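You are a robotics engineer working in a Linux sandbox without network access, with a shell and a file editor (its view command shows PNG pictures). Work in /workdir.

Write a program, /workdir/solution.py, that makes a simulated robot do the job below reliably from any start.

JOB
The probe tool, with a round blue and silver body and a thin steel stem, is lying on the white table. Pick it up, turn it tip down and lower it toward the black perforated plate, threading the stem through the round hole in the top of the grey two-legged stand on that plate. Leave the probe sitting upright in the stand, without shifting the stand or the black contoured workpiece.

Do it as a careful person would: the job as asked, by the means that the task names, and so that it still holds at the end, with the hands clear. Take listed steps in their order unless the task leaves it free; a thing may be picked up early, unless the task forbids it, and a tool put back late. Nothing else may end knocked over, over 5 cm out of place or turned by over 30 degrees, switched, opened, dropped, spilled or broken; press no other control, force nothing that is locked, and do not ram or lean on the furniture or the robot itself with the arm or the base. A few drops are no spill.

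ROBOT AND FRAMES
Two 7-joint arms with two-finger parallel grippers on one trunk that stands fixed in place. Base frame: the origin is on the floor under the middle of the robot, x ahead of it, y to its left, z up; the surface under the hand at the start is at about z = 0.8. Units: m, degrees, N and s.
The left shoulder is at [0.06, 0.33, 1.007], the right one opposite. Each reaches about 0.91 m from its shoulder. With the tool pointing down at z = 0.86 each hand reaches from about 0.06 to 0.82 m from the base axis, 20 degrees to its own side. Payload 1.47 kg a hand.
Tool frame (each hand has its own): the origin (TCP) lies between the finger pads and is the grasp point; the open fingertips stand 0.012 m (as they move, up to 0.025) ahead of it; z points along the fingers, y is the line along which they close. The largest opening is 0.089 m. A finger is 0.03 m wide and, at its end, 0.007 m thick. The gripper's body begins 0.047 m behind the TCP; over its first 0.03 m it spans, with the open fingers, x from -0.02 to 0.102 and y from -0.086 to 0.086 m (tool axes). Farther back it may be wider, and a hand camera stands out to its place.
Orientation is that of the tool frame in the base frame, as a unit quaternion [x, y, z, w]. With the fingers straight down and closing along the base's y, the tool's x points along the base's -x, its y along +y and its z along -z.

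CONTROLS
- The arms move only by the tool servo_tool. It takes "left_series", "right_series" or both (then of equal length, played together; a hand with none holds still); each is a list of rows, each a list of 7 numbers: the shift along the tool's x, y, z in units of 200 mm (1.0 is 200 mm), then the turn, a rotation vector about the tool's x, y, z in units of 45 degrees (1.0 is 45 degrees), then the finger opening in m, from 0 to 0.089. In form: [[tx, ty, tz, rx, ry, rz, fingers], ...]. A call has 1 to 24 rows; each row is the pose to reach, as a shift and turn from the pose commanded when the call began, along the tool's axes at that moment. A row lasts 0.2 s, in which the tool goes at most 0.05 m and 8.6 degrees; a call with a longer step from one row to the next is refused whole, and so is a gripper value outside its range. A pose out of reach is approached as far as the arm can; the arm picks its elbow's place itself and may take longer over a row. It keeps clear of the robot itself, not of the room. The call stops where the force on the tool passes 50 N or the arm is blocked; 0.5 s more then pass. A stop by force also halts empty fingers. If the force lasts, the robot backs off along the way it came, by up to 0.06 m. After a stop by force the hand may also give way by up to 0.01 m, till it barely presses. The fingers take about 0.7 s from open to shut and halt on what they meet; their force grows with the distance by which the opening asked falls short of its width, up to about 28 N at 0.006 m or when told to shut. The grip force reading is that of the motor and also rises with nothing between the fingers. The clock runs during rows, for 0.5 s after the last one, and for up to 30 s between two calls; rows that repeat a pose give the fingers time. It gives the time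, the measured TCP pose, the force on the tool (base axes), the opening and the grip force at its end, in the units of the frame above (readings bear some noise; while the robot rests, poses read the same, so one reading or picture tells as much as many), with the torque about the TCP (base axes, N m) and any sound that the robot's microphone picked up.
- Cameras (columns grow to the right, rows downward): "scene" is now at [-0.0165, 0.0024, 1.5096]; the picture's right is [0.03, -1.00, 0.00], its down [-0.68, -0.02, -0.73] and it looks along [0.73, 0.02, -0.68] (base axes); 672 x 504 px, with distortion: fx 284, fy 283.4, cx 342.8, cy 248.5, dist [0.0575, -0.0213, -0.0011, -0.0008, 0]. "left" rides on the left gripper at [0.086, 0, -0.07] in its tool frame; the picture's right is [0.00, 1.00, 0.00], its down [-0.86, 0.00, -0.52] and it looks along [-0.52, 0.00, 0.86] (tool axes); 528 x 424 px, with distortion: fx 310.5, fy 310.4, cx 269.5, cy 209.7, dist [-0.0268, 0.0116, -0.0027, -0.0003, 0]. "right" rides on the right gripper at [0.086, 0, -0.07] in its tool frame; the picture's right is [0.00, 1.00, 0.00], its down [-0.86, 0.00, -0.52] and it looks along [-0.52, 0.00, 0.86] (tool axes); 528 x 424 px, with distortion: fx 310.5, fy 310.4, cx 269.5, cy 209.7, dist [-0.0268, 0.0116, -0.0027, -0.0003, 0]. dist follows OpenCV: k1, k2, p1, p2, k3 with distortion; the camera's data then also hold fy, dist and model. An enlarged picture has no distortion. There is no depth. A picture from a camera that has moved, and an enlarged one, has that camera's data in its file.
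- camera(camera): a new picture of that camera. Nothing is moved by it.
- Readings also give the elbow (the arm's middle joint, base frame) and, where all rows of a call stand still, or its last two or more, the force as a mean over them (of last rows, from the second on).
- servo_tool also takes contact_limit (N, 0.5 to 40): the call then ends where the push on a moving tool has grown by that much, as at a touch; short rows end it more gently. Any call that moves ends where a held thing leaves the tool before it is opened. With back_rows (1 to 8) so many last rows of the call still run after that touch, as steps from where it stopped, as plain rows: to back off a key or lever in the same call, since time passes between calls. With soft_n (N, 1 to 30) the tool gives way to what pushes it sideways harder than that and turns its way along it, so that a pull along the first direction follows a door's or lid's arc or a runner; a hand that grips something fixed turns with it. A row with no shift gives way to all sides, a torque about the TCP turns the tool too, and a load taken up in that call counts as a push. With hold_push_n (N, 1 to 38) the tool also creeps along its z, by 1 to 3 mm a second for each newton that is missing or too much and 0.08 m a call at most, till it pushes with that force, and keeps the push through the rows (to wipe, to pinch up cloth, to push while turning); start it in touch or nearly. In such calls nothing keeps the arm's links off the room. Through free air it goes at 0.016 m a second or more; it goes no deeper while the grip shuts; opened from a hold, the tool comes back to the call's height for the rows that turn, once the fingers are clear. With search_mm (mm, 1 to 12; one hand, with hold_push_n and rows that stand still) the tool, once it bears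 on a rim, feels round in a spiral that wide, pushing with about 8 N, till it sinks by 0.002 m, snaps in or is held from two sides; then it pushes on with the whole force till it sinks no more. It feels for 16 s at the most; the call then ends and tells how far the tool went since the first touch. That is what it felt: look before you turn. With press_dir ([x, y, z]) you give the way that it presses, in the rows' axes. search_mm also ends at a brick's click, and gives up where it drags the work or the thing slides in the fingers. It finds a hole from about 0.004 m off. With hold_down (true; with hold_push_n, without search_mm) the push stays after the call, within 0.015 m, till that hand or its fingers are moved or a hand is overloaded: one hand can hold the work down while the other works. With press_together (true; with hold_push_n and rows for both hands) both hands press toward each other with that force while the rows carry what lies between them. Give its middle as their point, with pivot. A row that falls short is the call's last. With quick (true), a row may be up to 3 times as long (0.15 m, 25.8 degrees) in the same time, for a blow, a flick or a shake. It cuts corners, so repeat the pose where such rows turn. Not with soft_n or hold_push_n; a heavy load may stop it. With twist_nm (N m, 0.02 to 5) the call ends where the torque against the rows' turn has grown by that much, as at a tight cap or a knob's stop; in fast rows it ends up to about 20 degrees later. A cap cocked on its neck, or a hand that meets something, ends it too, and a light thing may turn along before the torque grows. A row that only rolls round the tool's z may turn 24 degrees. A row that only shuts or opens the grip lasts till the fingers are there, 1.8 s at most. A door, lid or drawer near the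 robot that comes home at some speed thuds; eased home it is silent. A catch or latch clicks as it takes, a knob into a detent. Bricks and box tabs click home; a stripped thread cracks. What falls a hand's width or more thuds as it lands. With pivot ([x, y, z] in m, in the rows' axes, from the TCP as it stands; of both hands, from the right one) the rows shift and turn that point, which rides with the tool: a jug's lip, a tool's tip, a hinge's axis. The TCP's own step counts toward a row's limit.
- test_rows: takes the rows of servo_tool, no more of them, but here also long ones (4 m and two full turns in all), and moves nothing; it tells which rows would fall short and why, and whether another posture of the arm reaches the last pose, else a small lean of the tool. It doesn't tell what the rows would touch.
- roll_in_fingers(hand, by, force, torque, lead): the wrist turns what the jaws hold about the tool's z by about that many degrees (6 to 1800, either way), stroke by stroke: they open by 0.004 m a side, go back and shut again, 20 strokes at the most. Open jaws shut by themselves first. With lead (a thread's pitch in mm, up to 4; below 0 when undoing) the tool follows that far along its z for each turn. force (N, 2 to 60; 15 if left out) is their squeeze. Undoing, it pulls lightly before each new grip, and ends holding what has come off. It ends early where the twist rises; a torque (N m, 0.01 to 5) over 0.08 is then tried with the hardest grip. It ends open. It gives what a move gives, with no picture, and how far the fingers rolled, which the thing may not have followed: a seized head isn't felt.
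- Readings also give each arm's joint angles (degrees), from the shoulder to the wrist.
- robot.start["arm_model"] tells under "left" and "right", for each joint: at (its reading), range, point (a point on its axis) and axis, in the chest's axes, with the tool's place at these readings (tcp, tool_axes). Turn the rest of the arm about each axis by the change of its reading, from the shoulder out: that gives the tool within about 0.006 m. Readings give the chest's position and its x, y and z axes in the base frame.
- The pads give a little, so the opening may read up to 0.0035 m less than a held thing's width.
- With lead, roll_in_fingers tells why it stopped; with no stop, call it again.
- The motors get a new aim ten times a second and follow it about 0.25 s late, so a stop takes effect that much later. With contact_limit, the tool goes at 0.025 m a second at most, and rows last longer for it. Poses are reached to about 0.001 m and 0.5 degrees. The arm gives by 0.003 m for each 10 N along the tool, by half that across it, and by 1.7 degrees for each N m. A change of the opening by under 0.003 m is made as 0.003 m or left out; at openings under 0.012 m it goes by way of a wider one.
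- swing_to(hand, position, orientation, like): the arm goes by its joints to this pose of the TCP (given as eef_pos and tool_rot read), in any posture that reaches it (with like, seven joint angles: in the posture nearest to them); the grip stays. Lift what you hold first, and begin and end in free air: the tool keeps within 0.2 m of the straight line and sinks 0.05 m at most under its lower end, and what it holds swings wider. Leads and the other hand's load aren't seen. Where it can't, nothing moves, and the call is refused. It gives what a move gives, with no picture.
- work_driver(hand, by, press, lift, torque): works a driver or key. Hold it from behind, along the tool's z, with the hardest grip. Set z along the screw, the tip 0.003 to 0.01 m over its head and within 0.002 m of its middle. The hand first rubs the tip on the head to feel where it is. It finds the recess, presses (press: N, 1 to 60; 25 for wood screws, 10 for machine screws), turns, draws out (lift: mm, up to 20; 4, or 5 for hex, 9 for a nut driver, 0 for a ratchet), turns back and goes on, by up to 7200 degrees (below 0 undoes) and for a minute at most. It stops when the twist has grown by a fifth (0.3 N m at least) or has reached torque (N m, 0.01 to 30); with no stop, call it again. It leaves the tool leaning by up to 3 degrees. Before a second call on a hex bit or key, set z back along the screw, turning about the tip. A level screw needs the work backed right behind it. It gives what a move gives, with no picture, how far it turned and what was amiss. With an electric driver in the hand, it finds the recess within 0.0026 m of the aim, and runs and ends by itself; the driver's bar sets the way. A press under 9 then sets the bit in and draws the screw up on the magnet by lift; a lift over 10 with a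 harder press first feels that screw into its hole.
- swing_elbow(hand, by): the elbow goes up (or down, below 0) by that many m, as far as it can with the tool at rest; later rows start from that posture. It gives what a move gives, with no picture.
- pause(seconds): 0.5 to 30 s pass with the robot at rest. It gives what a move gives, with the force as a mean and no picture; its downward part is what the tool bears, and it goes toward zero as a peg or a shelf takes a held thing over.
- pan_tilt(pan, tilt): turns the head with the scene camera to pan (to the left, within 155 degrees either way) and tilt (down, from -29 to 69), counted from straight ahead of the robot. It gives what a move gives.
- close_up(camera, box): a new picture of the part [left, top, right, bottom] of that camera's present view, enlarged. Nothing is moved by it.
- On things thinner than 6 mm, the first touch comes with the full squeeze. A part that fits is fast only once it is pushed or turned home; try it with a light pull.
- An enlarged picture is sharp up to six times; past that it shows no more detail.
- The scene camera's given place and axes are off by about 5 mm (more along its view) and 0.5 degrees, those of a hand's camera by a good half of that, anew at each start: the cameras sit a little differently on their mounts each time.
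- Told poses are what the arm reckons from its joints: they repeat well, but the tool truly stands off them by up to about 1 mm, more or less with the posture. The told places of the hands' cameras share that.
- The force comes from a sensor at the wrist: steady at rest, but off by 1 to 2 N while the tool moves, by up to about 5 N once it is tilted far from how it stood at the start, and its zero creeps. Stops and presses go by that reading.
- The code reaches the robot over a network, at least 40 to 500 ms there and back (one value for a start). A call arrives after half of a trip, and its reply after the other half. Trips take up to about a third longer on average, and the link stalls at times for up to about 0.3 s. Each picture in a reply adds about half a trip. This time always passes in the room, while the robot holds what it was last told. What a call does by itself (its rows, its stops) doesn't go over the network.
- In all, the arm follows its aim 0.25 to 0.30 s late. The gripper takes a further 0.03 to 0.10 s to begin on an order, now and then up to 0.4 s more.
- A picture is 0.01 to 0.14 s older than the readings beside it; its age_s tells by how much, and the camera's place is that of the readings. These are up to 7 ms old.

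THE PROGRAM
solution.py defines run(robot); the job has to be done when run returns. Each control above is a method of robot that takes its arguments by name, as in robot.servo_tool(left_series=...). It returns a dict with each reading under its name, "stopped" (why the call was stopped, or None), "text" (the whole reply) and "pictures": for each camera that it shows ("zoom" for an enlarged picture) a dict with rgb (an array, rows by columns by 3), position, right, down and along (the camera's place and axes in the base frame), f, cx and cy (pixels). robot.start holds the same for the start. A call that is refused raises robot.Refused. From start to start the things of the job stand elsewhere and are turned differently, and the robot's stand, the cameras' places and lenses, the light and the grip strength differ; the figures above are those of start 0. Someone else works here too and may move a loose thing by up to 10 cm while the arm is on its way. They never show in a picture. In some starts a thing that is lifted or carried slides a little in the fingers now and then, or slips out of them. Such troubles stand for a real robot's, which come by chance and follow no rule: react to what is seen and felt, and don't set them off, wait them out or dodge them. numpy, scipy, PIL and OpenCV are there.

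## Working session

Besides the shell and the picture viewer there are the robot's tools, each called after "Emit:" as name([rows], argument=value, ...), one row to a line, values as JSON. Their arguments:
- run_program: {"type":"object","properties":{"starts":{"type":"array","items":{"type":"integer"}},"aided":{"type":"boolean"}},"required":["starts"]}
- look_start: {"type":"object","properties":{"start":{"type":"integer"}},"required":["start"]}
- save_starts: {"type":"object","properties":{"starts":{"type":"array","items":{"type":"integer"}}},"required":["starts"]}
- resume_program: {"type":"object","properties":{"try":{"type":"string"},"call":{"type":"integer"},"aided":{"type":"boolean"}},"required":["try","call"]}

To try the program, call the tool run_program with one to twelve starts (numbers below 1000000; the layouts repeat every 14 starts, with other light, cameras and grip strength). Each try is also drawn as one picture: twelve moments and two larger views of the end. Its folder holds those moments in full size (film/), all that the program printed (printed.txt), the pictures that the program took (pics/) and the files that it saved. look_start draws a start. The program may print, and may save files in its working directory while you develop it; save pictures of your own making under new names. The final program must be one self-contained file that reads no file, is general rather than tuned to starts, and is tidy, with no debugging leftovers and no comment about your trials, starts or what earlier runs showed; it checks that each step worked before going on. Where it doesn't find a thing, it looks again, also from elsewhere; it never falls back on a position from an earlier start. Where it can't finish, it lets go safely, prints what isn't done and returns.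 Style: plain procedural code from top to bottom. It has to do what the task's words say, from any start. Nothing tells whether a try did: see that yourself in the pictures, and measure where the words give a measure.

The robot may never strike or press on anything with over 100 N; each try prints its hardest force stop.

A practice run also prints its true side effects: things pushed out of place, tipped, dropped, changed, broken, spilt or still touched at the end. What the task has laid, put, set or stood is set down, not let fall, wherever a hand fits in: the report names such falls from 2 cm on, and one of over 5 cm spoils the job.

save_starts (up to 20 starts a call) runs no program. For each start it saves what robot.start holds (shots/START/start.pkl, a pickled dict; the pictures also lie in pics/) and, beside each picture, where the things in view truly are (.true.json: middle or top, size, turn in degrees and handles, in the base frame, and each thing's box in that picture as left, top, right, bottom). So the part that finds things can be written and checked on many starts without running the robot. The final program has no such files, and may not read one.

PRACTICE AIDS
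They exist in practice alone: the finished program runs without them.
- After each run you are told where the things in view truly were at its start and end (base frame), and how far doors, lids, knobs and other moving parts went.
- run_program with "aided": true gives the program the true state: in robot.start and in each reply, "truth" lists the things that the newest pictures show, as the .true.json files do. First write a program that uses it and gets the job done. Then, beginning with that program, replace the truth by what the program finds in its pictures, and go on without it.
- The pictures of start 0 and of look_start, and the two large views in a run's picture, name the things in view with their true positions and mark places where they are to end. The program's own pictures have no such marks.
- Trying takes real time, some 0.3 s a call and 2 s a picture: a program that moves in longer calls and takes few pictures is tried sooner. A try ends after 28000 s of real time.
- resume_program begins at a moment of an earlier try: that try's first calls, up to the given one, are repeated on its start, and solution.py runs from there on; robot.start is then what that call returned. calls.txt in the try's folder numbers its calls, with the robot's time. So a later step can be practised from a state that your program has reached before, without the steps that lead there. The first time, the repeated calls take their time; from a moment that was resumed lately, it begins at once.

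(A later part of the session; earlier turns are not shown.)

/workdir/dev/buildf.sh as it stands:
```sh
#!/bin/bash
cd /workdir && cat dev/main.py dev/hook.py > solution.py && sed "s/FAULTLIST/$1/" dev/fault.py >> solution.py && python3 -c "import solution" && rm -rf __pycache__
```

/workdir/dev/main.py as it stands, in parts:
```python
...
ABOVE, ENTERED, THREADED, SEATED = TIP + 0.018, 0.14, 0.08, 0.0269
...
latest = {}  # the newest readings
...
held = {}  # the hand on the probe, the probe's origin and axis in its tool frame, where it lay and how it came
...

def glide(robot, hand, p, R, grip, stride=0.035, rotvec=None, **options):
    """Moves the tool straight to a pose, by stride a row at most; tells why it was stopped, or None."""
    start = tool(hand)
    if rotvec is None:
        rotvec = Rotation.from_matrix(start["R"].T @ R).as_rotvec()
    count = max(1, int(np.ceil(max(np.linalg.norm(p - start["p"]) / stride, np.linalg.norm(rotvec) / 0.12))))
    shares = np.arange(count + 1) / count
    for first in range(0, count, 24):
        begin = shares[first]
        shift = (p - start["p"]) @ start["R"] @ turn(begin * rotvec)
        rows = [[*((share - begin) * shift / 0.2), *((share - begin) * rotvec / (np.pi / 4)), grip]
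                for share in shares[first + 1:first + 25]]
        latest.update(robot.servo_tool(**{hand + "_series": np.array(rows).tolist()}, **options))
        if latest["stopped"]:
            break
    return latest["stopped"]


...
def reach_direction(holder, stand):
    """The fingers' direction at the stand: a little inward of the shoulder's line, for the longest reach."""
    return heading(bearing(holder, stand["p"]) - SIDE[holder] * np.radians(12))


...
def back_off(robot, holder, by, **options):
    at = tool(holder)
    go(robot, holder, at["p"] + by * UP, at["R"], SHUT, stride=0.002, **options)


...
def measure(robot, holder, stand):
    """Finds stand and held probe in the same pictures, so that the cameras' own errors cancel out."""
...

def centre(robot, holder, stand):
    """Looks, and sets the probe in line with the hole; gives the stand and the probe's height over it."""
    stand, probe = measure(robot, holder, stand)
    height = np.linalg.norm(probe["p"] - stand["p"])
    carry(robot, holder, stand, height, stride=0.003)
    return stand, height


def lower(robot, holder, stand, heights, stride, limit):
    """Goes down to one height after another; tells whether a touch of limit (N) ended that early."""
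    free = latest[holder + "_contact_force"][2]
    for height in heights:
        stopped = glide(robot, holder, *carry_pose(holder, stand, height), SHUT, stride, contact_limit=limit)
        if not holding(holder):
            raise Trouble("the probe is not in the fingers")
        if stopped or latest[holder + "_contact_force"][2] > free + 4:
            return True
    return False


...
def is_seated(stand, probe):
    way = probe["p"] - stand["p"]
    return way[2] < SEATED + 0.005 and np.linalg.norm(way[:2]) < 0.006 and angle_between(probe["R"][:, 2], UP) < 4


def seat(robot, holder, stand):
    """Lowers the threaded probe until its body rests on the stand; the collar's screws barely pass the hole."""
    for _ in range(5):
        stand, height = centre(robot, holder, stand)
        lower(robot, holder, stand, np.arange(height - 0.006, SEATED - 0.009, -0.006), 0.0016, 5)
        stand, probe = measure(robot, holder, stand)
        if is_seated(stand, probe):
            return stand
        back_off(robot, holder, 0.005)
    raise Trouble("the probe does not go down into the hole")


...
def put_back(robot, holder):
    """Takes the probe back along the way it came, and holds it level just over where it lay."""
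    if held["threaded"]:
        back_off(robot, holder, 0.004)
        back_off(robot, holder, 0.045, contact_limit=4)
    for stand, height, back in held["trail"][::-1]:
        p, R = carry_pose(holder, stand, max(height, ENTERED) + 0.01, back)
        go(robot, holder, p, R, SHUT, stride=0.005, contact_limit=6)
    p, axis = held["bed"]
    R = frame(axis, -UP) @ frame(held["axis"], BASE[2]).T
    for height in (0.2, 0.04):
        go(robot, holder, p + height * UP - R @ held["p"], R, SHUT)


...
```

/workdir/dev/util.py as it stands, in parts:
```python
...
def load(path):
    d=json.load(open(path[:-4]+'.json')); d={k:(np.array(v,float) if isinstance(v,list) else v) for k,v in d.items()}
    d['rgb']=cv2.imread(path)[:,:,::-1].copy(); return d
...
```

Emit:
run_program(starts=[3,11], aided=true)

```text
start 3: the program ran to its end; ended at 347 s after 212 calls; force stops 0; side effects: none; picture: runs/035_start3/film.png
truly, at the start (base frame, m): probe tool middle [0.391, -0.05, 0.832], turned -90.0 degrees; probe stand middle [0.852, 0.086, 0.898], turned 78.0 degrees; black contour workpiece middle [0.87, 0.27, 0.836], turned -89.0 degrees
truly, at the end (base frame, m): probe tool middle [0.852, 0.086, 0.931], turned -120.0 degrees; probe stand middle [0.852, 0.086, 0.898], turned 78.0 degrees; black contour workpiece middle [0.87, 0.27, 0.836], turned -89.0 degrees
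truly, parts that move: probe power button slides from 0 (shut) to 2 (open) mm: -0 at the start, -0 to -0 on the way, -0 at the end; probe roller turns from 0 (shut) to 360 (open) degrees: -0 at the start, -0 to 0.5 on the way, 0.5 at the end

start 11: the program ran to its end; ended at 417 s after 220 calls; force stops 0; side effects: none; picture: runs/035_start11/film.png
truly, at the start (base frame, m): probe tool middle [0.392, 0.0, 0.832], turned -90.0 degrees; probe stand middle [0.816, 0.138, 0.898], turned -134.0 degrees; black contour workpiece middle [0.87, 0.32, 0.836], turned -89.0 degrees; probe power button middle [0.466, 0.0, 0.865], slid to -0.0 (shut 0.0, open 0.002); probe roller middle [0.305, 0.0, 0.832], turned to -0.0 degrees (shut 0.0, open 360.0)
truly, at the end (base frame, m): probe tool middle [0.815, 0.139, 0.931], turned -116.0 degrees; probe stand middle [0.816, 0.138, 0.898], turned -134.0 degrees; black contour workpiece middle [0.87, 0.32, 0.836], turned -89.0 degrees
truly, parts that move: probe power button slides from 0 (shut) to 2 (open) mm: -0 at the start, -0 to -0 on the way, -0 at the end; probe roller turns from 0 (shut) to 360 (open) degrees: -0 at the start, -0 to 0.8 on the way, 0.8 at the end
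```

```bash
cd /workdir; cp dev/main.py solution.py; for d in runs/035_*; do echo $d; grep "TEST\|PRINT" $d/log.txt; done
```

```text
runs/035_start11
  77.4 TEST 0.0012 0 True [ 1.8 -0.6 57. ] tilt -0.0
  93.3 TEST 0.0012 45 True [ 0.9  0.8 56.8] tilt -0.0
 115.5 TEST 0.0012 90 False [-0.3  1.9 31.3] tilt -0.0
 137.7 TEST 0.0012 135 True [-0.9  0.1 44.8] tilt -0.0
 154.9 TEST 0.0012 180 True [-1.2 -0.1 57.4] tilt -0.1
 175.8 TEST 0.0012 225 True [-1.4 -0.3 38.6] tilt -0.2
 199.4 TEST 0.0012 270 True [-0.1 -0.8 32.7] tilt -0.3
 219.4 TEST 0.0012 315 True [ 0.4 -0.4 51.2] tilt -0.2
 236.2 TEST 0.002 0 True [ 2.   0.1 57. ] tilt -0.3
 253.8 TEST 0.002 45 True [ 0.8  1.4 48.9] tilt -0.1
 276.7 TEST 0.002 90 False [-0.2  2.6 30.6] tilt -0.2
 295.5 TEST 0.002 135 True [-2.3  1.8 58.5] tilt -0.3
 311.1 TEST 0.002 180 True [-2.1 -0.2 58.3] tilt -0.2
 332.9 TEST 0.002 225 True [-1.4 -1.5 31.5] tilt -0.1
 351.2 TEST 0.002 270 True [-0.5 -3.  56.4] tilt -0.2
 367.2 TEST 0.002 315 True [ 1.1 -1.1 57.1] tilt -0.2
 408.3 PRINT Done: the probe sits upright in the stand.
runs/035_start3
  68.7 TEST 0.0012 0 True [ 1.1  0.  57.3] tilt 1.0
  82.9 TEST 0.0012 45 True [ 0.8  1.6 57.2] tilt 1.1
  99.4 TEST 0.0012 90 True [-0.   2.  47.7] tilt 1.0
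 119.7 TEST 0.0012 135 False [-0.8  0.9 30.1] tilt 1.1
 136.4 TEST 0.0012 180 True [-1.6  0.  58.3] tilt 0.9
 150.1 TEST 0.0012 225 True [-0.3 -0.7 57. ] tilt 1.0
 165.0 TEST 0.0012 270 True [ 0.7 -0.4 52.9] tilt 1.0
 183.5 TEST 0.0012 315 True [ 0.9 -1.  37.7] tilt 1.0
 199.5 TEST 0.002 0 True [ 2.2  0.3 57.2] tilt 1.0
 213.2 TEST 0.002 45 True [ 1.1  1.8 57.1] tilt 0.9
 228.8 TEST 0.002 90 True [ 0.1  1.6 46.7] tilt 0.9
 243.3 TEST 0.002 135 True [-1.2  1.8 56.8] tilt 0.9
 257.2 TEST 0.002 180 True [-1.8 -0.4 58.3] tilt 1.0
 271.8 TEST 0.002 225 True [-0.3 -1.  53.7] tilt 1.0
 286.6 TEST 0.002 270 True [-0.6 -1.1 53.8] tilt 1.0
 302.6 TEST 0.002 315 True [ 0.3 -0.  47.1] tilt 1.0
 339.3 PRINT Done: the probe sits upright in the stand.
```

```bash
cd /workdir; for s in 3 27 36 5 22; do echo == $s; grep "FAULT was (" runs/034_start$s/log.txt; grep -A3 "lower touched" runs/034_start$s/log.txt | grep "measure rel" | cut -c1-95 | head -5; done; grep -B1 "lower touched" runs/035_start*/log.txt | grep servo | cut -d: -f2- | cut -c1-130 | head -34
```

```text
== 3
 123.2 FAULT was ('bias', None, [0.006, 0])
  71.3 measure rel [ 5.6  0.1 64.2] ax [-1.1 -0.4] held [-9.4  4.3  7.3] [-0.3 -7.6] seen 0.86 
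  83.8 measure rel [ 5.4 -0.1 64.3] ax [-0.6  0.1] held [-9.1  3.9  7.8] [-0.2 -7.3] seen 0.85 
  95.4 measure rel [ 6.2 -0.1 64.3] ax [-0.7  0. ] held [-9.   4.2  7.9] [-0.  -7.6] seen 0.86 
 105.9 measure rel [ 5.5 -0.5 64.3] ax [-0.7  0.2] held [-8.9  4.2  8. ] [-0.2 -7.6] seen 0.85 
 118.9 measure rel [ 5.  -0.4 64.3] ax [-0.6  0.1] held [-9.3  4.3  7.8] [-0.1 -7.5] seen 0.86 
== 27
 123.2 FAULT was ('bias', None, [-0.005, -0.003])
  73.5 measure rel [-4.6 -3.2 64.4] ax [0.2 0. ] held [3.6 1.2 8.4] [-0.1  0.1] seen 0.85 0.83 
  84.7 measure rel [-5.2 -2.9 64.4] ax [-0.4 -0.3] held [3.6 1.3 8.1] [0.1 0.1] seen 0.83 0.84 
  96.1 measure rel [-5.  -3.1 64.3] ax [0.6 0.4] held [3.7 1.  8.3] [-0.1  0.2] seen 0.86 0.83 
 107.7 measure rel [-4.6 -3.  64.4] ax [ 0.1 -0.2] held [3.9 0.9 8.1] [0.1 0.1] seen 0.84 0.83 
 119.2 measure rel [-5.7 -2.6 64.5] ax [-0.1  0.7] held [3.6 1.  8. ] [-0.1  0.1] seen 0.88 0.8
== 36
 113.1 FAULT was ('bias', None, [0.0, -0.0035])
  67.5 measure rel [ 0.  -3.2 57.2] ax [-0.1  0.2] held [ -4.5   3.  -11.1] [-0. -0.] seen 0.85
  78.5 measure rel [-0.  -3.6 57.5] ax [ 0.1 -0.2] held [ -3.9   3.  -10.9] [0.1 0.1] seen 0.80
  88.8 measure rel [ 0.  -3.1 57.2] ax [-0.7  0.2] held [ -4.2   2.7 -11.1] [-0.2  0.3] seen 0.
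  98.6 measure rel [-0.  -3.2 57.3] ax [-0.1  0.3] held [ -4.2   2.4 -10.8] [-0.1  0.4] seen 0.
 108.6 measure rel [-0.  -3.  57.2] ax [-0.9  0.4] held [ -4.2   2.  -11.2] [0.  0.3] seen 0.81
== 5
 138.2 FAULT was ('bias', None, [0, 0.007])
  80.5 measure rel [ 0.4  6.  64.4] ax [-0.  -0.6] held [4.1 1.8 3.9] [ 0.4 -0. ] seen 0.87 0.7
  94.0 measure rel [-0.2  7.1 64.5] ax [-0.3  0.1] held [4.2 1.9 3.9] [-0.  -0.2] seen 0.85 0.8
 107.5 measure rel [-0.3  7.4 64.4] ax [-0.2 -0.8] held [4.1 1.5 4.2] [0.2 0.1] seen 0.86 0.83 
 120.8 measure rel [-0.   7.1 64.5] ax [-0.1 -0.1] held [4.3 1.7 3.9] [0.1 0. ] seen 0.89 0.82 
 132.7 measure rel [ 0.1  6.8 64.5] ax [-0.  -0.2] held [4.2 1.8 3.9] [0.2 0.1] seen 0.88 0.84 
== 22
 115.0 FAULT was ('bias', None, [0, 0.007])
  67.0 measure rel [-0.7  7.3 64.4] ax [ 0.  -0.2] held [1.5 1.7 0.6] [0.2 0.1] seen 0.86 0.77 
  77.4 measure rel [ 0.   7.4 64.5] ax [-0.7 -0.3] held [2.1 1.9 0.1] [-0.1  0.2] seen 0.87 0.7
  89.8 measure rel [-0.   6.9 64.3] ax [ 0.3 -0.3] held [1.9 1.3 0.4] [0.1 0.3] seen 0.86 0.79 
  98.9 measure rel [-0.1  7.7 64.5] ax [-0.7  0.5] held [1.9 1.3 0.1] [-0.1  0.1] seen 0.86 0.7
 110.9 measure rel [-0.4  6.9 64.4] ax [-0.1  0.3] held [1.6 1.1 0.5] [-0.1 -0. ] seen 0.86 0.8
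 the force on the tool changed by as much
 the force on the tool changed by as much
 the force on the tool changed by as much
 the force on the tool changed by as much
 the force on the tool changed by as much
 the force on the tool changed by as much
 the force on the tool changed by as much
 the force on the tool changed by as much
 the force on the tool changed by as much
 the force on the tool changed by as much
 the force on the tool changed by as much
 the force on the tool changed by as much
 the force on the tool changed by as much
 the force on the tool changed by as much
 the force on the tool changed by as much
 the force on the tool changed by as much
 the force on the tool changed by as much
 the force on the tool changed by as much
 the force on the tool changed by as much
 the force on the tool changed by as much
 the force on the tool changed by as much
 the force on the tool changed by as much
 the force on the tool changed by as much
 the force on the tool changed by as much
 the force on the tool changed by as much
 the force on the tool changed by as much
 the force on the tool changed by as much
 the force on the tool changed by as much
 the force on the tool changed by as much
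 the force on the tool changed by as much
 the force on the tool changed by as much
```

```bash
cd /workdir; export OMP_NUM_THREADS=1 OPENBLAS_NUM_THREADS=1; python3 - <<'E'
s=open('dev/main.py').read()
def rep(old,new):
    global s
    assert s.count(old)==1,old
    s=s.replace(old,new)
rep('''    """Lowers the threaded probe until its body rests on the stand; the collar's screws barely pass the hole."""
    for _ in range(5):
        stand, height = centre(robot, holder, stand)
        lower(robot, holder, stand, np.arange(height - 0.006, SEATED - 0.009, -0.006), 0.0016, 5)
''','''    """Lowers the threaded probe until its body rests on the stand.

    The collar's screws lie along the fingers and barely pass the hole, so later tries aim a little along that line.
    """
    for nudge in (0.0, 0.0, -0.001, 0.001, -0.0005, 0.0005):
        stand, height = centre(robot, holder, stand)
        aim = dict(stand, p=stand["p"] + nudge * reach_direction(holder, stand))
        lower(robot, holder, aim, np.arange(height - 0.006, SEATED - 0.009, -0.006), 0.0016, 5)
''')
open('dev/main.py','w').write(s)
E
bash dev/buildf.sh '[("bias",None,[0.0015,-0.0007]),("bias",None,[-0.0015,0.0007])]'
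```

```text
(no output)
```

Emit:
run_program(starts=[64,3,11,36,5,27], aided=true)

```text
start 64: the program ran to its end; ended at 131 s after 87 calls; force stops 0; side effects: none; picture: runs/036_start64/film.png
truly, at the start (base frame, m): probe tool middle [0.392, 0.0, 0.832], turned -90.0 degrees; probe stand middle [0.883, 0.134, 0.898], turned 28.0 degrees; black contour workpiece middle [0.87, 0.32, 0.836], turned -89.0 degrees; probe power button middle [0.466, 0.0, 0.865], slid to -0.0 (shut 0.0, open 0.002); probe roller middle [0.305, 0.0, 0.832], turned to -0.0 degrees (shut 0.0, open 360.0)
truly, at the end (base frame, m): probe tool middle [0.887, 0.132, 0.931], turned -115.0 degrees; probe stand middle [0.887, 0.131, 0.898], turned 28.0 degrees; black contour workpiece middle [0.87, 0.32, 0.836], turned -89.0 degrees
truly, parts that move: probe power button slides from 0 (shut) to 2 (open) mm: -0 at the start, -0 to -0 on the way, -0 at the end; probe roller turns from 0 (shut) to 360 (open) degrees: -0 at the start, -0.2 to -0 on the way, -0.1 at the end

start 3: the program ran to its end; ended at 133 s after 82 calls; force stops 0; side effects: none; picture: runs/036_start3/film.png
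truly, at the start (base frame, m): probe tool middle [0.391, -0.05, 0.832], turned -90.0 degrees; probe stand middle [0.852, 0.086, 0.898], turned 78.0 degrees; black contour workpiece middle [0.87, 0.27, 0.836], turned -89.0 degrees
truly, at the end (base frame, m): probe tool middle [0.851, 0.086, 0.931], turned -120.0 degrees; probe stand middle [0.852, 0.086, 0.898], turned 78.0 degrees; black contour workpiece middle [0.87, 0.27, 0.836], turned -89.0 degrees
truly, parts that move: probe power button slides from 0 (shut) to 2 (open) mm: -0 at the start, -0 to -0 on the way, -0 at the end; probe roller turns from 0 (shut) to 360 (open) degrees: -0 at the start, -0 to 0.2 on the way, 0.2 at the end

start 11: the program ran to its end; ended at 140 s after 74 calls; force stops 0; side effects: none; picture: runs/036_start11/film.png
truly, at the start (base frame, m): probe tool middle [0.392, 0.0, 0.832], turned -90.0 degrees; probe stand middle [0.816, 0.138, 0.898], turned -134.0 degrees; black contour workpiece middle [0.87, 0.32, 0.836], turned -89.0 degrees; probe power button middle [0.466, 0.0, 0.865], slid to -0.0 (shut 0.0, open 0.002); probe roller middle [0.305, 0.0, 0.832], turned to -0.0 degrees (shut 0.0, open 360.0)
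truly, at the end (base frame, m): probe tool middle [0.816, 0.138, 0.931], turned -116.0 degrees; probe stand middle [0.816, 0.138, 0.898], turned -134.0 degrees; black contour workpiece middle [0.87, 0.32, 0.836], turned -89.0 degrees
truly, parts that move: probe power button slides from 0 (shut) to 2 (open) mm: -0 at the start, -0 to -0 on the way, -0 at the end; probe roller turns from 0 (shut) to 360 (open) degrees: -0 at the start, -0 to 0.2 on the way, 0.2 at the end

start 36: the program ran to its end; ended at 112 s after 73 calls; force stops 0; side effects: none; picture: runs/036_start36/film.png
truly, at the start (base frame, m): probe tool middle [0.392, 0.0, 0.832], turned -90.0 degrees; probe stand middle [0.883, 0.134, 0.898], turned 28.0 degrees; black contour workpiece middle [0.87, 0.32, 0.836], turned -89.0 degrees; probe power button middle [0.466, 0.0, 0.865], slid to -0.0 (shut 0.0, open 0.002); probe roller middle [0.305, 0.0, 0.832], turned to -0.0 degrees (shut 0.0, open 360.0)
truly, at the end (base frame, m): probe tool middle [0.884, 0.134, 0.931], turned -116.0 degrees; probe stand middle [0.884, 0.134, 0.898], turned 28.0 degrees; black contour workpiece middle [0.87, 0.32, 0.836], turned -89.0 degrees
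truly, parts that move: probe power button slides from 0 (shut) to 2 (open) mm: -0 at the start, -0 to -0 on the way, -0 at the end; probe roller turns from 0 (shut) to 360 (open) degrees: -0 at the start, -0 to 0.3 on the way, 0.3 at the end

start 5: the program ran to its end; ended at 127 s after 66 calls; force stops 0; side effects: none; picture: runs/036_start5/film.png
truly, at the start (base frame, m): probe tool middle [0.392, -0.05, 0.832], turned -90.0 degrees; probe stand middle [0.847, 0.084, 0.898], turned 12.0 degrees; black contour workpiece middle [0.87, 0.27, 0.836], turned -89.0 degrees; probe power button middle [0.466, -0.05, 0.865], slid to -0.0 (shut 0.0, open 0.002); probe roller middle [0.305, -0.05, 0.832], turned to -0.0 degrees (shut 0.0, open 360.0)
truly, at the end (base frame, m): probe tool middle [0.848, 0.083, 0.931], turned -120.0 degrees; probe stand middle [0.848, 0.083, 0.898], turned 12.0 degrees; black contour workpiece middle [0.87, 0.27, 0.836], turned -89.0 degrees
truly, parts that move: probe power button slides from 0 (shut) to 2 (open) mm: -0 at the start, -0 to -0 on the way, -0 at the end; probe roller turns from 0 (shut) to 360 (open) degrees: -0 at the start, -0 to 0.2 on the way, 0.1 at the end

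start 27: the program ran to its end; ended at 111 s after 66 calls; force stops 0; side effects: none; picture: runs/036_start27/film.png
truly, at the start (base frame, m): probe tool middle [0.391, -0.05, 0.832], turned -90.0 degrees; probe stand middle [0.904, 0.091, 0.898], turned -167.0 degrees; black contour workpiece middle [0.87, 0.27, 0.836], turned -89.0 degrees; probe power button middle [0.466, -0.05, 0.865], slid to -0.0 (shut 0.0, open 0.002); probe roller middle [0.305, -0.05, 0.832], turned to -0.0 degrees (shut 0.0, open 360.0)
truly, at the end (base frame, m): probe tool middle [0.902, 0.091, 0.931], turned -119.0 degrees; probe stand middle [0.903, 0.091, 0.898], turned -167.0 degrees; black contour workpiece middle [0.87, 0.27, 0.836], turned -89.0 degrees
truly, parts that move: probe power button slides from 0 (shut) to 2 (open) mm: -0 at the start, -0 to -0 on the way, -0 at the end; probe roller turns from 0 (shut) to 360 (open) degrees: -0 at the start, -0.3 to -0 on the way, -0.3 at the end
```

```bash
cd /workdir; cp dev/main.py solution.py; for d in runs/036_*; do echo == $d; grep -A3 "lower touched" $d/log.txt | grep "measure rel" | cut -c1-90; grep PRINT $d/log.txt; done
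```

```text
== runs/036_start11
  87.2 measure rel [ 1.1 -0.5 38.2] ax [0.2 0.4] held [ 9.  -0.8  2. ] [-0.3  0. ] seen 0.
 100.1 measure rel [ 1.6 -1.  38.1] ax [-0.   0.4] held [ 9.3 -1.   2.6] [-0.1 -0.1] seen 
 116.8 measure rel [ 0.7  0.3 26.3] ax [0.1 0.1] held [ 8.8 -1.7  3.3] [-0.1  0. ] seen 0.
 131.7 PRINT Done: the probe sits upright in the stand.
== runs/036_start27
  73.1 measure rel [-0.8  0.9 57.1] ax [-0.3  0. ] held [3.7 1.9 7.2] [0.2 0.6] seen 0.87 
  91.8 measure rel [ 0.2  0.1 26.4] ax [0. 0.] held [4.2 1.3 7.5] [0.2 0.4] seen 0.94 0.84
 103.9 PRINT Done: the probe sits upright in the stand.
== runs/036_start3
  71.5 measure rel [-1.9  0.3 58.3] ax [0.5 0.2] held [2.7 4.1 5.9] [ 0.1 -3.4] seen 0.84 
  82.3 measure rel [-1.4  1.  58.3] ax [0.1 0. ] held [2.8 3.7 6.2] [ 0.  -3.4] seen 0.88 
  94.8 measure rel [-2.1  1.4 58.4] ax [-0.  -0.2] held [2.4 3.9 6.1] [ 0.  -3.2] seen 0.8
 113.8 measure rel [-0.6  0.6 26.4] ax [-0.1  0.3] held [2.5 4.  5.9] [-0.  -3.2] seen 0.9
 126.3 PRINT Done: the probe sits upright in the stand.
== runs/036_start36
  66.5 measure rel [ 1.1 -1.1 57.1] ax [-0.4  0.6] held [-4.1  3.2  2.4] [-0.1 -0. ] seen 
  81.7 measure rel [ 1.4  0.5 37.2] ax [ 0.3 -0. ] held [-4.   3.   2.2] [-0.1  0.2] seen 
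  94.3 measure rel [ 0.6  0.3 26.4] ax [0.1 0.1] held [-4.   2.8  2.3] [-0.1  0. ] seen 0.
 106.4 PRINT Done: the probe sits upright in the stand.
== runs/036_start5
  82.5 measure rel [ 0.7 -0.8 56. ] ax [ 0.1 -0.1] held [4.6 1.5 3.6] [-0.   0.2] seen 0.8
 104.4 measure rel [ 0.1 -0.7 26.4] ax [-0.2  0. ] held [4.5 1.1 3.7] [ 0.1 -0.2] seen 0.7
 118.5 PRINT Done: the probe sits upright in the stand.
== runs/036_start64
  67.9 measure rel [ 1.7 -0.6 57.2] ax [-0.5  0.1] held [-2.7  2.6  2.6] [-0.  1.] seen 0.
  79.8 measure rel [ 1.2 -1.3 43.5] ax [0.9 0.7] held [-2.6  2.8  1.8] [-0.1  1. ] seen 0.
  88.4 measure rel [-1.9  1.  49.5] ax [-2.6  2.3] held [-2.9  2.8  1.7] [-0.1  0.6] seen 
 100.3 measure rel [ 1.4 -0.6 38.2] ax [-0.8  0.4] held [-2.9  3.   2. ] [-0.1  0.6] seen 
 113.1 measure rel [ 0.5  0.1 26.5] ax [-0.1 -0.4] held [-2.6  2.8  1.5] [-0.   0.7] seen 
 124.5 PRINT Done: the probe sits upright in the stand.
```

```bash
cd /workdir; sed -n '/thread done/,/seat done/p' runs/036_start64/log.txt | grep -v "  pic" | cut -c1-150; python3 - <<'E'
import pickle,numpy as np
np.set_printoptions(precision=1,suppress=True,linewidth=200)
D=pickle.load(open('/workdir/runs/036_start64/data.pkl','rb'))
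for t,p,S in D:
    if 'measure_scene' in t:
        T={x['name']:x for x in S['truth']}
        print(t,S['time'],np.array(S['left_eef_pos'])*1000,S['left_tool_rot'],S['left_joint angles'],T['probe stand']['centre'],T['probe stand'].get('tilt'),S['left_contact_force'])
E
```

```text
  57.4 thread done
  57.4 measure rel [ 2.5 -0.4 78. ] ax [ 3.8 -2.3] held [-2.2  2.8  2.2] [0.  1.3] seen 0.83 0.78 | err [0.8 0.4 0. ] axerr [ 0.3 -0. ]
  61.0   servo left [ 881.   134.6 1054.3] F [-0.4 -0.5 -5.1] M [ -5. -12.  16.] w 0.0632 
  62.8   servo left [ 880.2  134.4 1049.3] F [-0.3 -0.5 -5.1] M [ -5. -11.  14.] w 0.0632 
  64.3   servo left [ 880.8  134.8 1042.6] F [-0.4 -0.4 -5.1] M [ -4. -12.  15.] w 0.0632 
  65.9   servo left [ 880.9  134.8 1040.4] F [ 0.1 -0.5 -2. ] M [ -9. -18.  12.] w 0.0632 stopped in row 4 (left hand): the force on the tool changed 
  67.9 lower touched
  67.9 measure rel [ 1.7 -0.6 57.2] ax [-0.5  0.1] held [-2.7  2.6  2.6] [-0.  1.] seen 0.86 0.79 | err [0.6 0.4 0.2] axerr [0.6 0.1]
  71.8 back_off done
  71.8 measure rel [ 1.6 -0.9 61.4] ax [-0.4 -0. ] held [-2.2  2.9  2. ] [0.1 0.9] seen 0.87 0.81 | err [ 1.5  0.1 -0.6] axerr [ 0.7 -0. ]
  75.2   servo left [ 880.   135.5 1038.2] F [-0.4  0.4 -4.8] M [ -1. -10.  10.] w 0.0632 
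  76.8   servo left [ 880.7  135.5 1031.6] F [-1.5  2.5 -5. ] M [12. -9. 17.] w 0.0632 
  78.3   servo left [ 880.8  133.8 1026.6] F [-0.8 -0.8 -8.3] M [-3. -9. 13.] w 0.0632 stopped in row 4 (left hand): the force on the tool changed by 
  79.8 lower touched
  79.8 measure rel [ 1.2 -1.3 43.5] ax [0.9 0.7] held [-2.6  2.8  1.8] [-0.1  1. ] seen 0.83 0.85 | err [ 1.2 -0.2 -0.5] axerr [ 0.9 -0.5]
  83.5 back_off done
  83.5 measure rel [ 1.7 -2.1 43.8] ax [ 1.7 -1.1] held [-2.3  0.7  0.7] [0.6 2. ] seen 0.84 0.83 | err [ 2.7 -1.1 -1.2] axerr [ 1.7 -1.1]
  86.8   servo left [ 880.7  133.9 1032.6] F [ 1.7 -3.3 -4.3] M [-19. -23.  14.] w 0.0632 
  88.4 lower touched
  88.4 measure rel [-1.9  1.  49.5] ax [-2.6  2.3] held [-2.9  2.8  1.7] [-0.1  0.6] seen 0.89 0.79 | err [ 0.7 -0.7 -0.5] axerr [ 0.8 -0. ]
  92.1 back_off done
  92.1 measure rel [-1.6  1.2 51.7] ax [-2.9  2.1] held [-2.6  2.9  2. ] [-0.   0.8] seen 0.86 0.80 | err [ 1.  -0.6 -0.2] axerr [ 0.6 -0.2]
  95.7   servo left [ 884.7  132.8 1026.4] F [-0.2 -0.4 -5.4] M [ -6. -16.  13.] w 0.0632 
  97.2   servo left [ 885.1  130.8 1022. ] F [-0.2 -0.7 -5.1] M [ -4. -11.  17.] w 0.0632 
  98.5   servo left [ 883.8  132.3 1021.4] F [ 0.3 -0.1 -2.3] M [ -8. -21.  12.] w 0.0632 stopped in row 4 (left hand): the force on the tool changed 
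 100.3 lower touched
 100.3 measure rel [ 1.4 -0.6 38.2] ax [-0.8  0.4] held [-2.9  3.   2. ] [-0.1  0.6] seen 0.82 0.82 | err [0.3 0.4 0.2] axerr [0.4 0.4]
 104.0 back_off done
 104.0 measure rel [ 2.4 -1.  42.5] ax [-0.7  0.3] held [-2.5  3.2  1.8] [-0.2  0.6] seen 0.82 0.82 | err [ 0.2  0.  -0.5] axerr [0.4 0.3]
 107.3   servo left [ 883.5  132.9 1019.3] F [-0.3 -0.6 -5.5] M [ -7. -18.  15.] w 0.0632 
 108.8   servo left [ 883.4  133.2 1013.7] F [-1.1  2.  -4.7] M [  2. -13.  10.] w 0.0632 
 110.2   servo left [ 883.1  132.7 1009.5] F [-1.4  2.3 -3.1] M [ 1. -6. 12.] w 0.0632 
 111.6   servo left [ 883.5  132.6 1009.5] F [-0.9  2.1 -4.2] M [  1. -11.  15.] w 0.0632 stopped in row 4 (left hand): the force on the tool changed 
 113.1 lower touched
 113.1 measure rel [ 0.5  0.1 26.5] ax [-0.1 -0.4] held [-2.6  2.8  1.5] [-0.   0.7] seen 0.89 0.82 | err [ 0.5 -0.9 -0.5] axerr [-0.1 -0.4]
 113.1 seat done
09_measure_scene 40.2 [ 763.2  188.  1173.6] [0.654, -0.146, 0.724, 0.163] [-14.3, 30.0, 21.3, 102.4, -30.0, -47.1, 12.6] [0.883, 0.134, 0.898] 0 [-0.2, -0.6, -5.3]
11_measure_scene 47.9 [ 863.2  142.6 1174.3] [0.665, -0.15, 0.714, 0.158] [-7.5, 50.9, 25.6, 67.2, -36.1, -28.4, 13.2] [0.883, 0.134, 0.898] 0 [-0.2, -0.5, -4.9]
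13_measure_scene 57.4 [ 881.8  135.  1060.9] [0.7, -0.161, 0.679, 0.153] [-5.6, 61.1, 24.1, 64.0, -37.0, -29.1, 10.5] [0.883, 0.134, 0.898] 0 [-0.2, -0.8, -4.8]
15_measure_scene 67.9 [ 880.9  134.8 1040.4] [0.684, -0.156, 0.695, 0.157] [-4.4, 65.0, 23.1, 62.3, -35.1, -34.0, 8.4] [0.883, 0.134, 0.898] 0 [0.1, -0.5, -2.0]
17_measure_scene 71.8 [ 880.9  134.6 1044. ] [0.685, -0.156, 0.694, 0.157] [-4.5, 64.4, 23.1, 62.5, -35.1, -33.6, 8.6] [0.883, 0.134, 0.898] 0 [-0.2, -0.2, -5.4]
19_measure_scene 79.8 [ 880.8  133.8 1026.6] [0.689, -0.152, 0.691, 0.159] [-4.2, 65.8, 22.8, 62.5, -34.5, -34.5, 8.2] [0.883, 0.134, 0.898] 0 [-0.8, -0.8, -8.3]
21_measure_scene 83.5 [ 881.2  133.9 1027.5] [0.69, -0.155, 0.689, 0.157] [-4.3, 65.5, 22.8, 62.7, -34.7, -34.0, 8.3] [0.884, 0.133, 0.899] 1 [-0.2, -0.1, -14.6]
23_measure_scene 88.4 [ 880.7  133.9 1032.6] [0.677, -0.148, 0.703, 0.16] [-3.6, 66.7, 22.7, 61.5, -33.2, -36.3, 7.2] [0.886, 0.131, 0.898] 0 [1.7, -3.3, -4.3]
25_measure_scene 92.1 [ 880.7  134.1 1034.5] [0.675, -0.15, 0.704, 0.161] [-3.7, 66.6, 22.9, 61.2, -33.7, -36.2, 7.4] [0.886, 0.131, 0.898] 0 [1.4, -3.0, -6.3]
27_measure_scene 100.3 [ 883.8  132.3 1021.4] [0.685, -0.154, 0.695, 0.156] [-3.5, 68.0, 22.9, 59.9, -34.5, -34.7, 7.4] [0.886, 0.131, 0.898] 0 [0.3, -0.1, -2.3]
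29_measure_scene 104.0 [ 884.9  132.2 1025.4] [0.685, -0.155, 0.695, 0.156] [-3.6, 67.7, 23.1, 59.6, -34.8, -34.1, 7.7] [0.886, 0.131, 0.898] 0 [-0.3, -0.5, -5.2]
31_measure_scene 113.1 [ 883.5  132.6 1009.5] [0.687, -0.158, 0.692, 0.156] [-3.8, 69.0, 23.0, 59.6, -35.8, -34.9, 7.7] [0.887, 0.131, 0.898] 0 [-0.9, 2.1, -4.2]
```

```bash
cd /workdir; export OMP_NUM_THREADS=1 OPENBLAS_NUM_THREADS=1; python3 - <<'E'
s=open('dev/main.py').read()
def rep(old,new):
    global s
    assert s.count(old)==1,old
    s=s.replace(old,new)
rep('''def centre(robot, holder, stand):
    """Looks, and sets the probe in line with the hole; gives the stand and the probe's height over it."""
    stand, probe = measure(robot, holder, stand)
''','''def centre(robot, holder, stand, nudge=0.0):
    """Looks, and sets the probe in line with the hole, or nudge beyond it; gives the stand and the probe's height."""
    stand, probe = measure(robot, holder, stand)
    held["p"] = held["p"] - [0, 0, nudge]
''')
rep('''    The collar's screws lie along the fingers and barely pass the hole, so later tries aim a little along that line.
    """
    for nudge in (0.0, 0.0, -0.001, 0.001, -0.0005, 0.0005):
        stand, height = centre(robot, holder, stand)
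        aim = dict(stand, p=stand["p"] + nudge * reach_direction(holder, stand))
        lower(robot, holder, aim, np.arange(height - 0.006, SEATED - 0.009, -0.006), 0.0016, 5)
        stand, probe = measure(robot, holder, stand)
        if is_seated(stand, probe):
            return stand
        back_off(robot, holder, 0.005)
''','''    The collar's screws lie along the fingers and barely pass the hole, so later tries aim a little along that line.
    Between tries the probe only just leaves the rim, or a screw that has passed could catch the stand from below.
    """
    free = support(holder)
    for nudge in (0.0, 0.0, -0.001, 0.001, -0.0005, 0.0005):
        stand, height = centre(robot, holder, stand, nudge)
        lower(robot, holder, stand, np.arange(height - 0.006, SEATED - 0.009, -0.006), 0.0016, 5)
        stand, probe = measure(robot, holder, stand)
        if is_seated(stand, probe):
            return stand
        if support(holder) > free + 1.2:
            back_off(robot, holder, 0.003)
''')
rep('''    free = latest[holder + "_contact_force"][2]
''','''    free = support(holder)
''')
rep('''        if stopped or latest[holder + "_contact_force"][2] > free + 4:''','''        if stopped or support(holder) > free + 4:''')
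rep('''def glide(robot''','''def support(hand):
    """The upward force on the hand (N)."""
    return latest[hand + "_contact_force"][2]


def glide(robot''')
rep('''        back_off(robot, holder, 0.004)
''','''        back_off(robot, holder, 0.003)
''')
open('dev/main.py','w').write(s)
E
bash dev/buildf.sh '[("bias",None,[0.0015,-0.0007]),("bias",None,[-0.0015,0.0007])]'
cat > dev/sumb.sh <<'E'
for d in runs/$1_*; do echo == $d; grep -B1 -A3 "lower touched" $d/log.txt | grep "measure rel\|servo" | sed 's/ax \[.*held/held/; s/ seen.*//; s/ M \[.*//; s/servo left \[[^]]*\]//' | tr -s ' ' | tr '\n' ';'; echo; grep PRINT $d/log.txt; done
E
```

```text
(no output)
```

Emit:
run_program(starts=[64,3,11,36,5,27,40,50], aided=true)

```text
start 64: the program ran to its end; ended at 113 s after 73 calls; force stops 0; side effects: none; picture: runs/037_start64/film.png
truly, at the start (base frame, m): probe tool middle [0.392, 0.0, 0.832], turned -90.0 degrees; probe stand middle [0.883, 0.134, 0.898], turned 28.0 degrees; black contour workpiece middle [0.87, 0.32, 0.836], turned -89.0 degrees; probe power button middle [0.466, 0.0, 0.865], slid to -0.0 (shut 0.0, open 0.002); probe roller middle [0.305, 0.0, 0.832], turned to -0.0 degrees (shut 0.0, open 360.0)
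truly, at the end (base frame, m): probe tool middle [0.883, 0.134, 0.931], turned -115.0 degrees; probe stand middle [0.883, 0.134, 0.898], turned 28.0 degrees; black contour workpiece middle [0.87, 0.32, 0.836], turned -89.0 degrees
truly, parts that move: probe power button slides from 0 (shut) to 2 (open) mm: -0 at the start, -0 to -0 on the way, -0 at the end; probe roller turns from 0 (shut) to 360 (open) degrees: -0 at the start, -0 to 0.3 on the way, 0.3 at the end

start 3: the program ran to its end; ended at 128 s after 80 calls; force stops 0; side effects: none; picture: runs/037_start3/film.png
truly, at the start (base frame, m): probe tool middle [0.391, -0.05, 0.832], turned -90.0 degrees; probe stand middle [0.852, 0.086, 0.898], turned 78.0 degrees; black contour workpiece middle [0.87, 0.27, 0.836], turned -89.0 degrees
truly, at the end (base frame, m): probe tool middle [0.852, 0.086, 0.931], turned -119.0 degrees; probe stand middle [0.852, 0.086, 0.898], turned 78.0 degrees; black contour workpiece middle [0.87, 0.27, 0.836], turned -89.0 degrees
truly, parts that move: probe power button slides from 0 (shut) to 2 (open) mm: -0 at the start, -0 to -0 on the way, -0 at the end; probe roller turns from 0 (shut) to 360 (open) degrees: -0 at the start, -0 to 0.1 on the way, 0.1 at the end

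start 11: the program ran to its end; ended at 136 s after 72 calls; force stops 0; side effects: none; picture: runs/037_start11/film.png
truly, at the start (base frame, m): probe tool middle [0.392, 0.0, 0.832], turned -90.0 degrees; probe stand middle [0.816, 0.138, 0.898], turned -134.0 degrees; black contour workpiece middle [0.87, 0.32, 0.836], turned -89.0 degrees; probe power button middle [0.466, 0.0, 0.865], slid to -0.0 (shut 0.0, open 0.002); probe roller middle [0.305, 0.0, 0.832], turned to -0.0 degrees (shut 0.0, open 360.0)
truly, at the end (base frame, m): probe tool middle [0.816, 0.138, 0.931], turned -116.0 degrees; probe stand middle [0.816, 0.138, 0.898], turned -134.0 degrees; black contour workpiece middle [0.87, 0.32, 0.836], turned -89.0 degrees
truly, parts that move: probe power button slides from 0 (shut) to 2 (open) mm: -0 at the start, -0 to -0 on the way, -0 at the end; probe roller turns from 0 (shut) to 360 (open) degrees: -0 at the start, -0.7 to 0.3 on the way, -0.7 at the end

start 36: the program ran to its end; ended at 110 s after 73 calls; force stops 0; side effects: none; picture: runs/037_start36/film.png
truly, at the start (base frame, m): probe tool middle [0.392, 0.0, 0.832], turned -90.0 degrees; probe stand middle [0.883, 0.134, 0.898], turned 28.0 degrees; black contour workpiece middle [0.87, 0.32, 0.836], turned -89.0 degrees; probe power button middle [0.466, 0.0, 0.865], slid to -0.0 (shut 0.0, open 0.002); probe roller middle [0.305, 0.0, 0.832], turned to -0.0 degrees (shut 0.0, open 360.0)
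truly, at the end (base frame, m): probe tool middle [0.884, 0.133, 0.931], turned -115.0 degrees; probe stand middle [0.884, 0.133, 0.898], turned 27.0 degrees; black contour workpiece middle [0.87, 0.32, 0.836], turned -89.0 degrees
truly, parts that move: probe power button slides from 0 (shut) to 2 (open) mm: -0 at the start, -0 to 0.5 on the way, -0 at the end; probe roller turns from 0 (shut) to 360 (open) degrees: -0 at the start, -0 to 0.2 on the way, 0.1 at the end

start 5: the program ran to its end; ended at 135 s after 72 calls; force stops 0; side effects: none; picture: runs/037_start5/film.png
truly, at the start (base frame, m): probe tool middle [0.392, -0.05, 0.832], turned -90.0 degrees; probe stand middle [0.847, 0.084, 0.898], turned 12.0 degrees; black contour workpiece middle [0.87, 0.27, 0.836], turned -89.0 degrees; probe power button middle [0.466, -0.05, 0.865], slid to -0.0 (shut 0.0, open 0.002); probe roller middle [0.305, -0.05, 0.832], turned to -0.0 degrees (shut 0.0, open 360.0)
truly, at the end (base frame, m): probe tool middle [0.847, 0.084, 0.931], turned -119.0 degrees; probe stand middle [0.847, 0.084, 0.898], turned 12.0 degrees; black contour workpiece middle [0.87, 0.27, 0.836], turned -89.0 degrees
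truly, parts that move: probe power button slides from 0 (shut) to 2 (open) mm: -0 at the start, -0 to -0 on the way, -0 at the end; probe roller turns from 0 (shut) to 360 (open) degrees: -0 at the start, -0.1 to 0.2 on the way, -0.1 at the end

start 27: the program ran to its end; ended at 115 s after 70 calls; force stops 0; side effects: none; picture: runs/037_start27/film.png
truly, at the start (base frame, m): probe tool middle [0.391, -0.05, 0.832], turned -90.0 degrees; probe stand middle [0.904, 0.091, 0.898], turned -167.0 degrees; black contour workpiece middle [0.87, 0.27, 0.836], turned -89.0 degrees; probe power button middle [0.466, -0.05, 0.865], slid to -0.0 (shut 0.0, open 0.002); probe roller middle [0.305, -0.05, 0.832], turned to -0.0 degrees (shut 0.0, open 360.0)
truly, at the end (base frame, m): probe tool middle [0.898, 0.092, 0.931], turned -119.0 degrees; probe stand middle [0.899, 0.092, 0.898], turned -167.0 degrees; black contour workpiece middle [0.87, 0.27, 0.836], turned -89.0 degrees
truly, parts that move: probe power button slides from 0 (shut) to 2 (open) mm: -0 at the start, -0 to -0 on the way, -0 at the end; probe roller turns from 0 (shut) to 360 (open) degrees: -0 at the start, -0.5 to -0 on the way, -0.5 at the end

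start 40: the program ran to its end; ended at 154 s after 89 calls; force stops 0; side effects: none; picture: runs/037_start40/film.png
truly, at the start (base frame, m): probe tool middle [0.391, -0.05, 0.832], turned -90.0 degrees; probe stand middle [0.912, 0.083, 0.898], turned -174.0 degrees; black contour workpiece middle [0.87, 0.27, 0.836], turned -89.0 degrees
truly, at the end (base frame, m): probe tool middle [0.911, 0.084, 0.931], turned -119.0 degrees; probe stand middle [0.912, 0.083, 0.898], turned -174.0 degrees; black contour workpiece middle [0.87, 0.27, 0.836], turned -89.0 degrees
truly, parts that move: probe power button slides from 0 (shut) to 2 (open) mm: -0 at the start, -0 to -0 on the way, -0 at the end; probe roller turns from 0 (shut) to 360 (open) degrees: -0 at the start, -0.1 to 1.5 on the way, 1.5 at the end

start 50: the program ran to its end; ended at 114 s after 72 calls; force stops 0; side effects: none; picture: runs/037_start50/film.png
truly, at the start (base frame, m): probe tool middle [0.392, 0.0, 0.832], turned -90.0 degrees; probe stand middle [0.883, 0.134, 0.898], turned 28.0 degrees; black contour workpiece middle [0.87, 0.32, 0.836], turned -89.0 degrees; probe power button middle [0.466, 0.0, 0.865], slid to -0.0 (shut 0.0, open 0.002); probe roller middle [0.305, 0.0, 0.832], turned to -0.0 degrees (shut 0.0, open 360.0)
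truly, at the end (base frame, m): probe tool middle [0.883, 0.134, 0.931], turned -115.0 degrees; probe stand middle [0.883, 0.134, 0.898], turned 28.0 degrees; black contour workpiece middle [0.87, 0.32, 0.836], turned -89.0 degrees
truly, parts that move: probe power button slides from 0 (shut) to 2 (open) mm: -0 at the start, -0 to -0 on the way, -0 at the end; probe roller turns from 0 (shut) to 360 (open) degrees: -0 at the start, -0 to 0.3 on the way, 0.2 at the end
```

```bash
cd /workdir; cp dev/main.py solution.py; bash dev/sumb.sh 037
```

```text
== runs/037_start11
 80.1 F [ 0.4 0.5 -1.1]; 81.8 measure rel [ 1.2 -1.3 57.1] held [8.9 0.1 1.6] [ 0.4 -0. ]; 91.2 F [ 0.7 -0.2 -1.2]; 93.5 measure rel [ 1.4 -0.2 57.1] held [ 9. -0.2 1.6] [ 0.3 -0.3]; 111.6 F [ 0.1 0.9 -3.2]; 113.4 measure rel [ 0.2 -0.1 26.5] held [ 8.5 -1.5 1.9] [-0.2 -0.2];
 127.8 PRINT Done: the probe sits upright in the stand.
== runs/037_start27
 70.6 F [ 4. -0.6 -5.8]; 72.2 measure rel [-0.7 0.5 53.8] held [2.7 1.5 6.9] [0. 0.1]; 78.6 F [ 4. -0.3 -5.1]; 80.5 measure rel [-0.2 0.9 46.9] held [2.3 1.6 6.8] [-0.3 0.2]; 94.6 F [ 1. 0.1 -3.8]; 96.4 measure rel [-0.1 0.2 26.4] held [3.2 1.3 7.2] [-0.1 -0.3];
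 108.2 PRINT Done: the probe sits upright in the stand.
== runs/037_start3
 69.7 F [ 0.7 -0.6 -1.6]; 71.3 measure rel [-1.6 1. 58.3] held [-0.2 3.7 6.2] [-0.1 -2.1]; 80.5 F [ 0.2 -1. -0.1]; 82.0 measure rel [-1.9 1. 58.3] held [-0.1 3.6 6.3] [-0.1 -2.1]; 89.9 F [ 0.8 -0.7 -1. ]; 91.8 measure rel [-2. 1.6 58.4] held [-0.3 3.7 5.6] [-0. -2.1]; 107.1 F [ 0.5 -0.2 -3.2]; 108.8 measure rel [-0.8 0.8 27.3] held [-3.3 3.5 6.6] [-0.1 -5.7];
 121.1 PRINT Done: the probe sits upright in the stand.
== runs/037_start36
 65.9 F [ 1.2 -1.3 -0.1]; 67.2 measure rel [ 1.2 -0.4 57.2] held [ -4.3 2.9 -12.6] [ 0.3 -0.2]; 79.8 F [ 0.8 -1. 0.3]; 81.2 measure rel [ 1. -0.2 38.2] held [ -4.1 2.5 -12.6] [-0.1 -0.1]; 90.6 F [-0.2 1.2 -2.8]; 92.2 measure rel [ 0.5 0.2 26.4] held [ -4.4 2.4 -12.3] [-0.1 0.1];
 103.8 PRINT Done: the probe sits upright in the stand.
== runs/037_start40
 75.1 F [ 3.5 -2.3 -1.3]; 77.0 measure rel [-0.9 1.3 58. ] held [ 0.9 9.5 -1.2] [-0.1 -0.2]; 85.2 F [ 6.1 -3.5 -1.9]; 87.3 measure rel [-0.4 2.1 57.1] held [ 0.8 9.9 -1.8] [-0.1 0.3]; 96.2 F [ 3. -3. -1.9]; 98.4 measure rel [-2.4 1.7 58.1] held [ 1.5 9.3 -0.9] [0.6 0.2]; 107.5 F [ 4.7 -3.1 -2.1]; 109.6 measure rel [-0.6 -0.1 58. ] held [ 1.3 10.2 -1.6] [-0.3 -0.3]; 117.8 F [ 3.6 -2.7 -1.5]; 119.9 measure rel [-1.8 1.7 58.3] held [ 1.4 10. -0.9] [-0.1 -0.3]; 128.2 F [ 3.7 -2.5 -4.2]; 130.1 measure rel [-0.3 0.8 57.2] held [ 1.8 10.6 -1.3] [-0.2 -0.4];
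 130.1 PRINT Trouble: the probe does not go down into the hole
 146.2 PRINT Done: the probe sits upright in the stand.
== runs/037_start5
 78.5 F [-1.6 -0.7 -4.9]; 80.3 measure rel [ 1. -1.1 55.6] held [6.9 1.9 3.1] [ 0.3 -0.9]; 88.0 F [-1.2 -0.9 -1.7]; 89.7 measure rel [ 1.1 -0.6 57.1] held [4.4 1.2 3.4] [ 0.5 -0.5]; 110.3 F [-1.6 -0.8 0.6]; 112.1 measure rel [ 0.3 0.2 26.3] held [4.1 1.4 3.9] [-0. -0.7];
 127.2 PRINT Done: the probe sits upright in the stand.
== runs/037_start50
 72.8 F [-0.8 -0.1 -2. ]; 74.6 measure rel [ 1.2 -0.8 38.2] held [-3.8 -4.2 -9.5] [-0.2 0.2]; 81.7 F [-0.8 -0.2 -2.8]; 83.4 measure rel [ 1.7 -0.3 38.3] held [-3.7 -4.4 -9.6] [-0. 0.1];
 107.5 PRINT Done: the probe sits upright in the stand.
== runs/037_start64
 66.5 F [ 0. -0.3 -0.6]; 67.9 measure rel [ 1.3 -1.1 57. ] held [-1.9 2.1 -2.4] [0.4 0.2]; 77.6 F [-0.3 -0.2 -2.3]; 79.1 measure rel [ 1.7 -0.5 57.1] held [-2.4 1.9 -2.7] [ 0.1 -0.1]; 93.2 F [-0.2 -0.7 -2.8]; 95.1 measure rel [ 0.3 0.2 26.4] held [-2.6 2.3 -3. ] [-0. 0.];
 106.9 PRINT Done: the probe sits upright in the stand.
```

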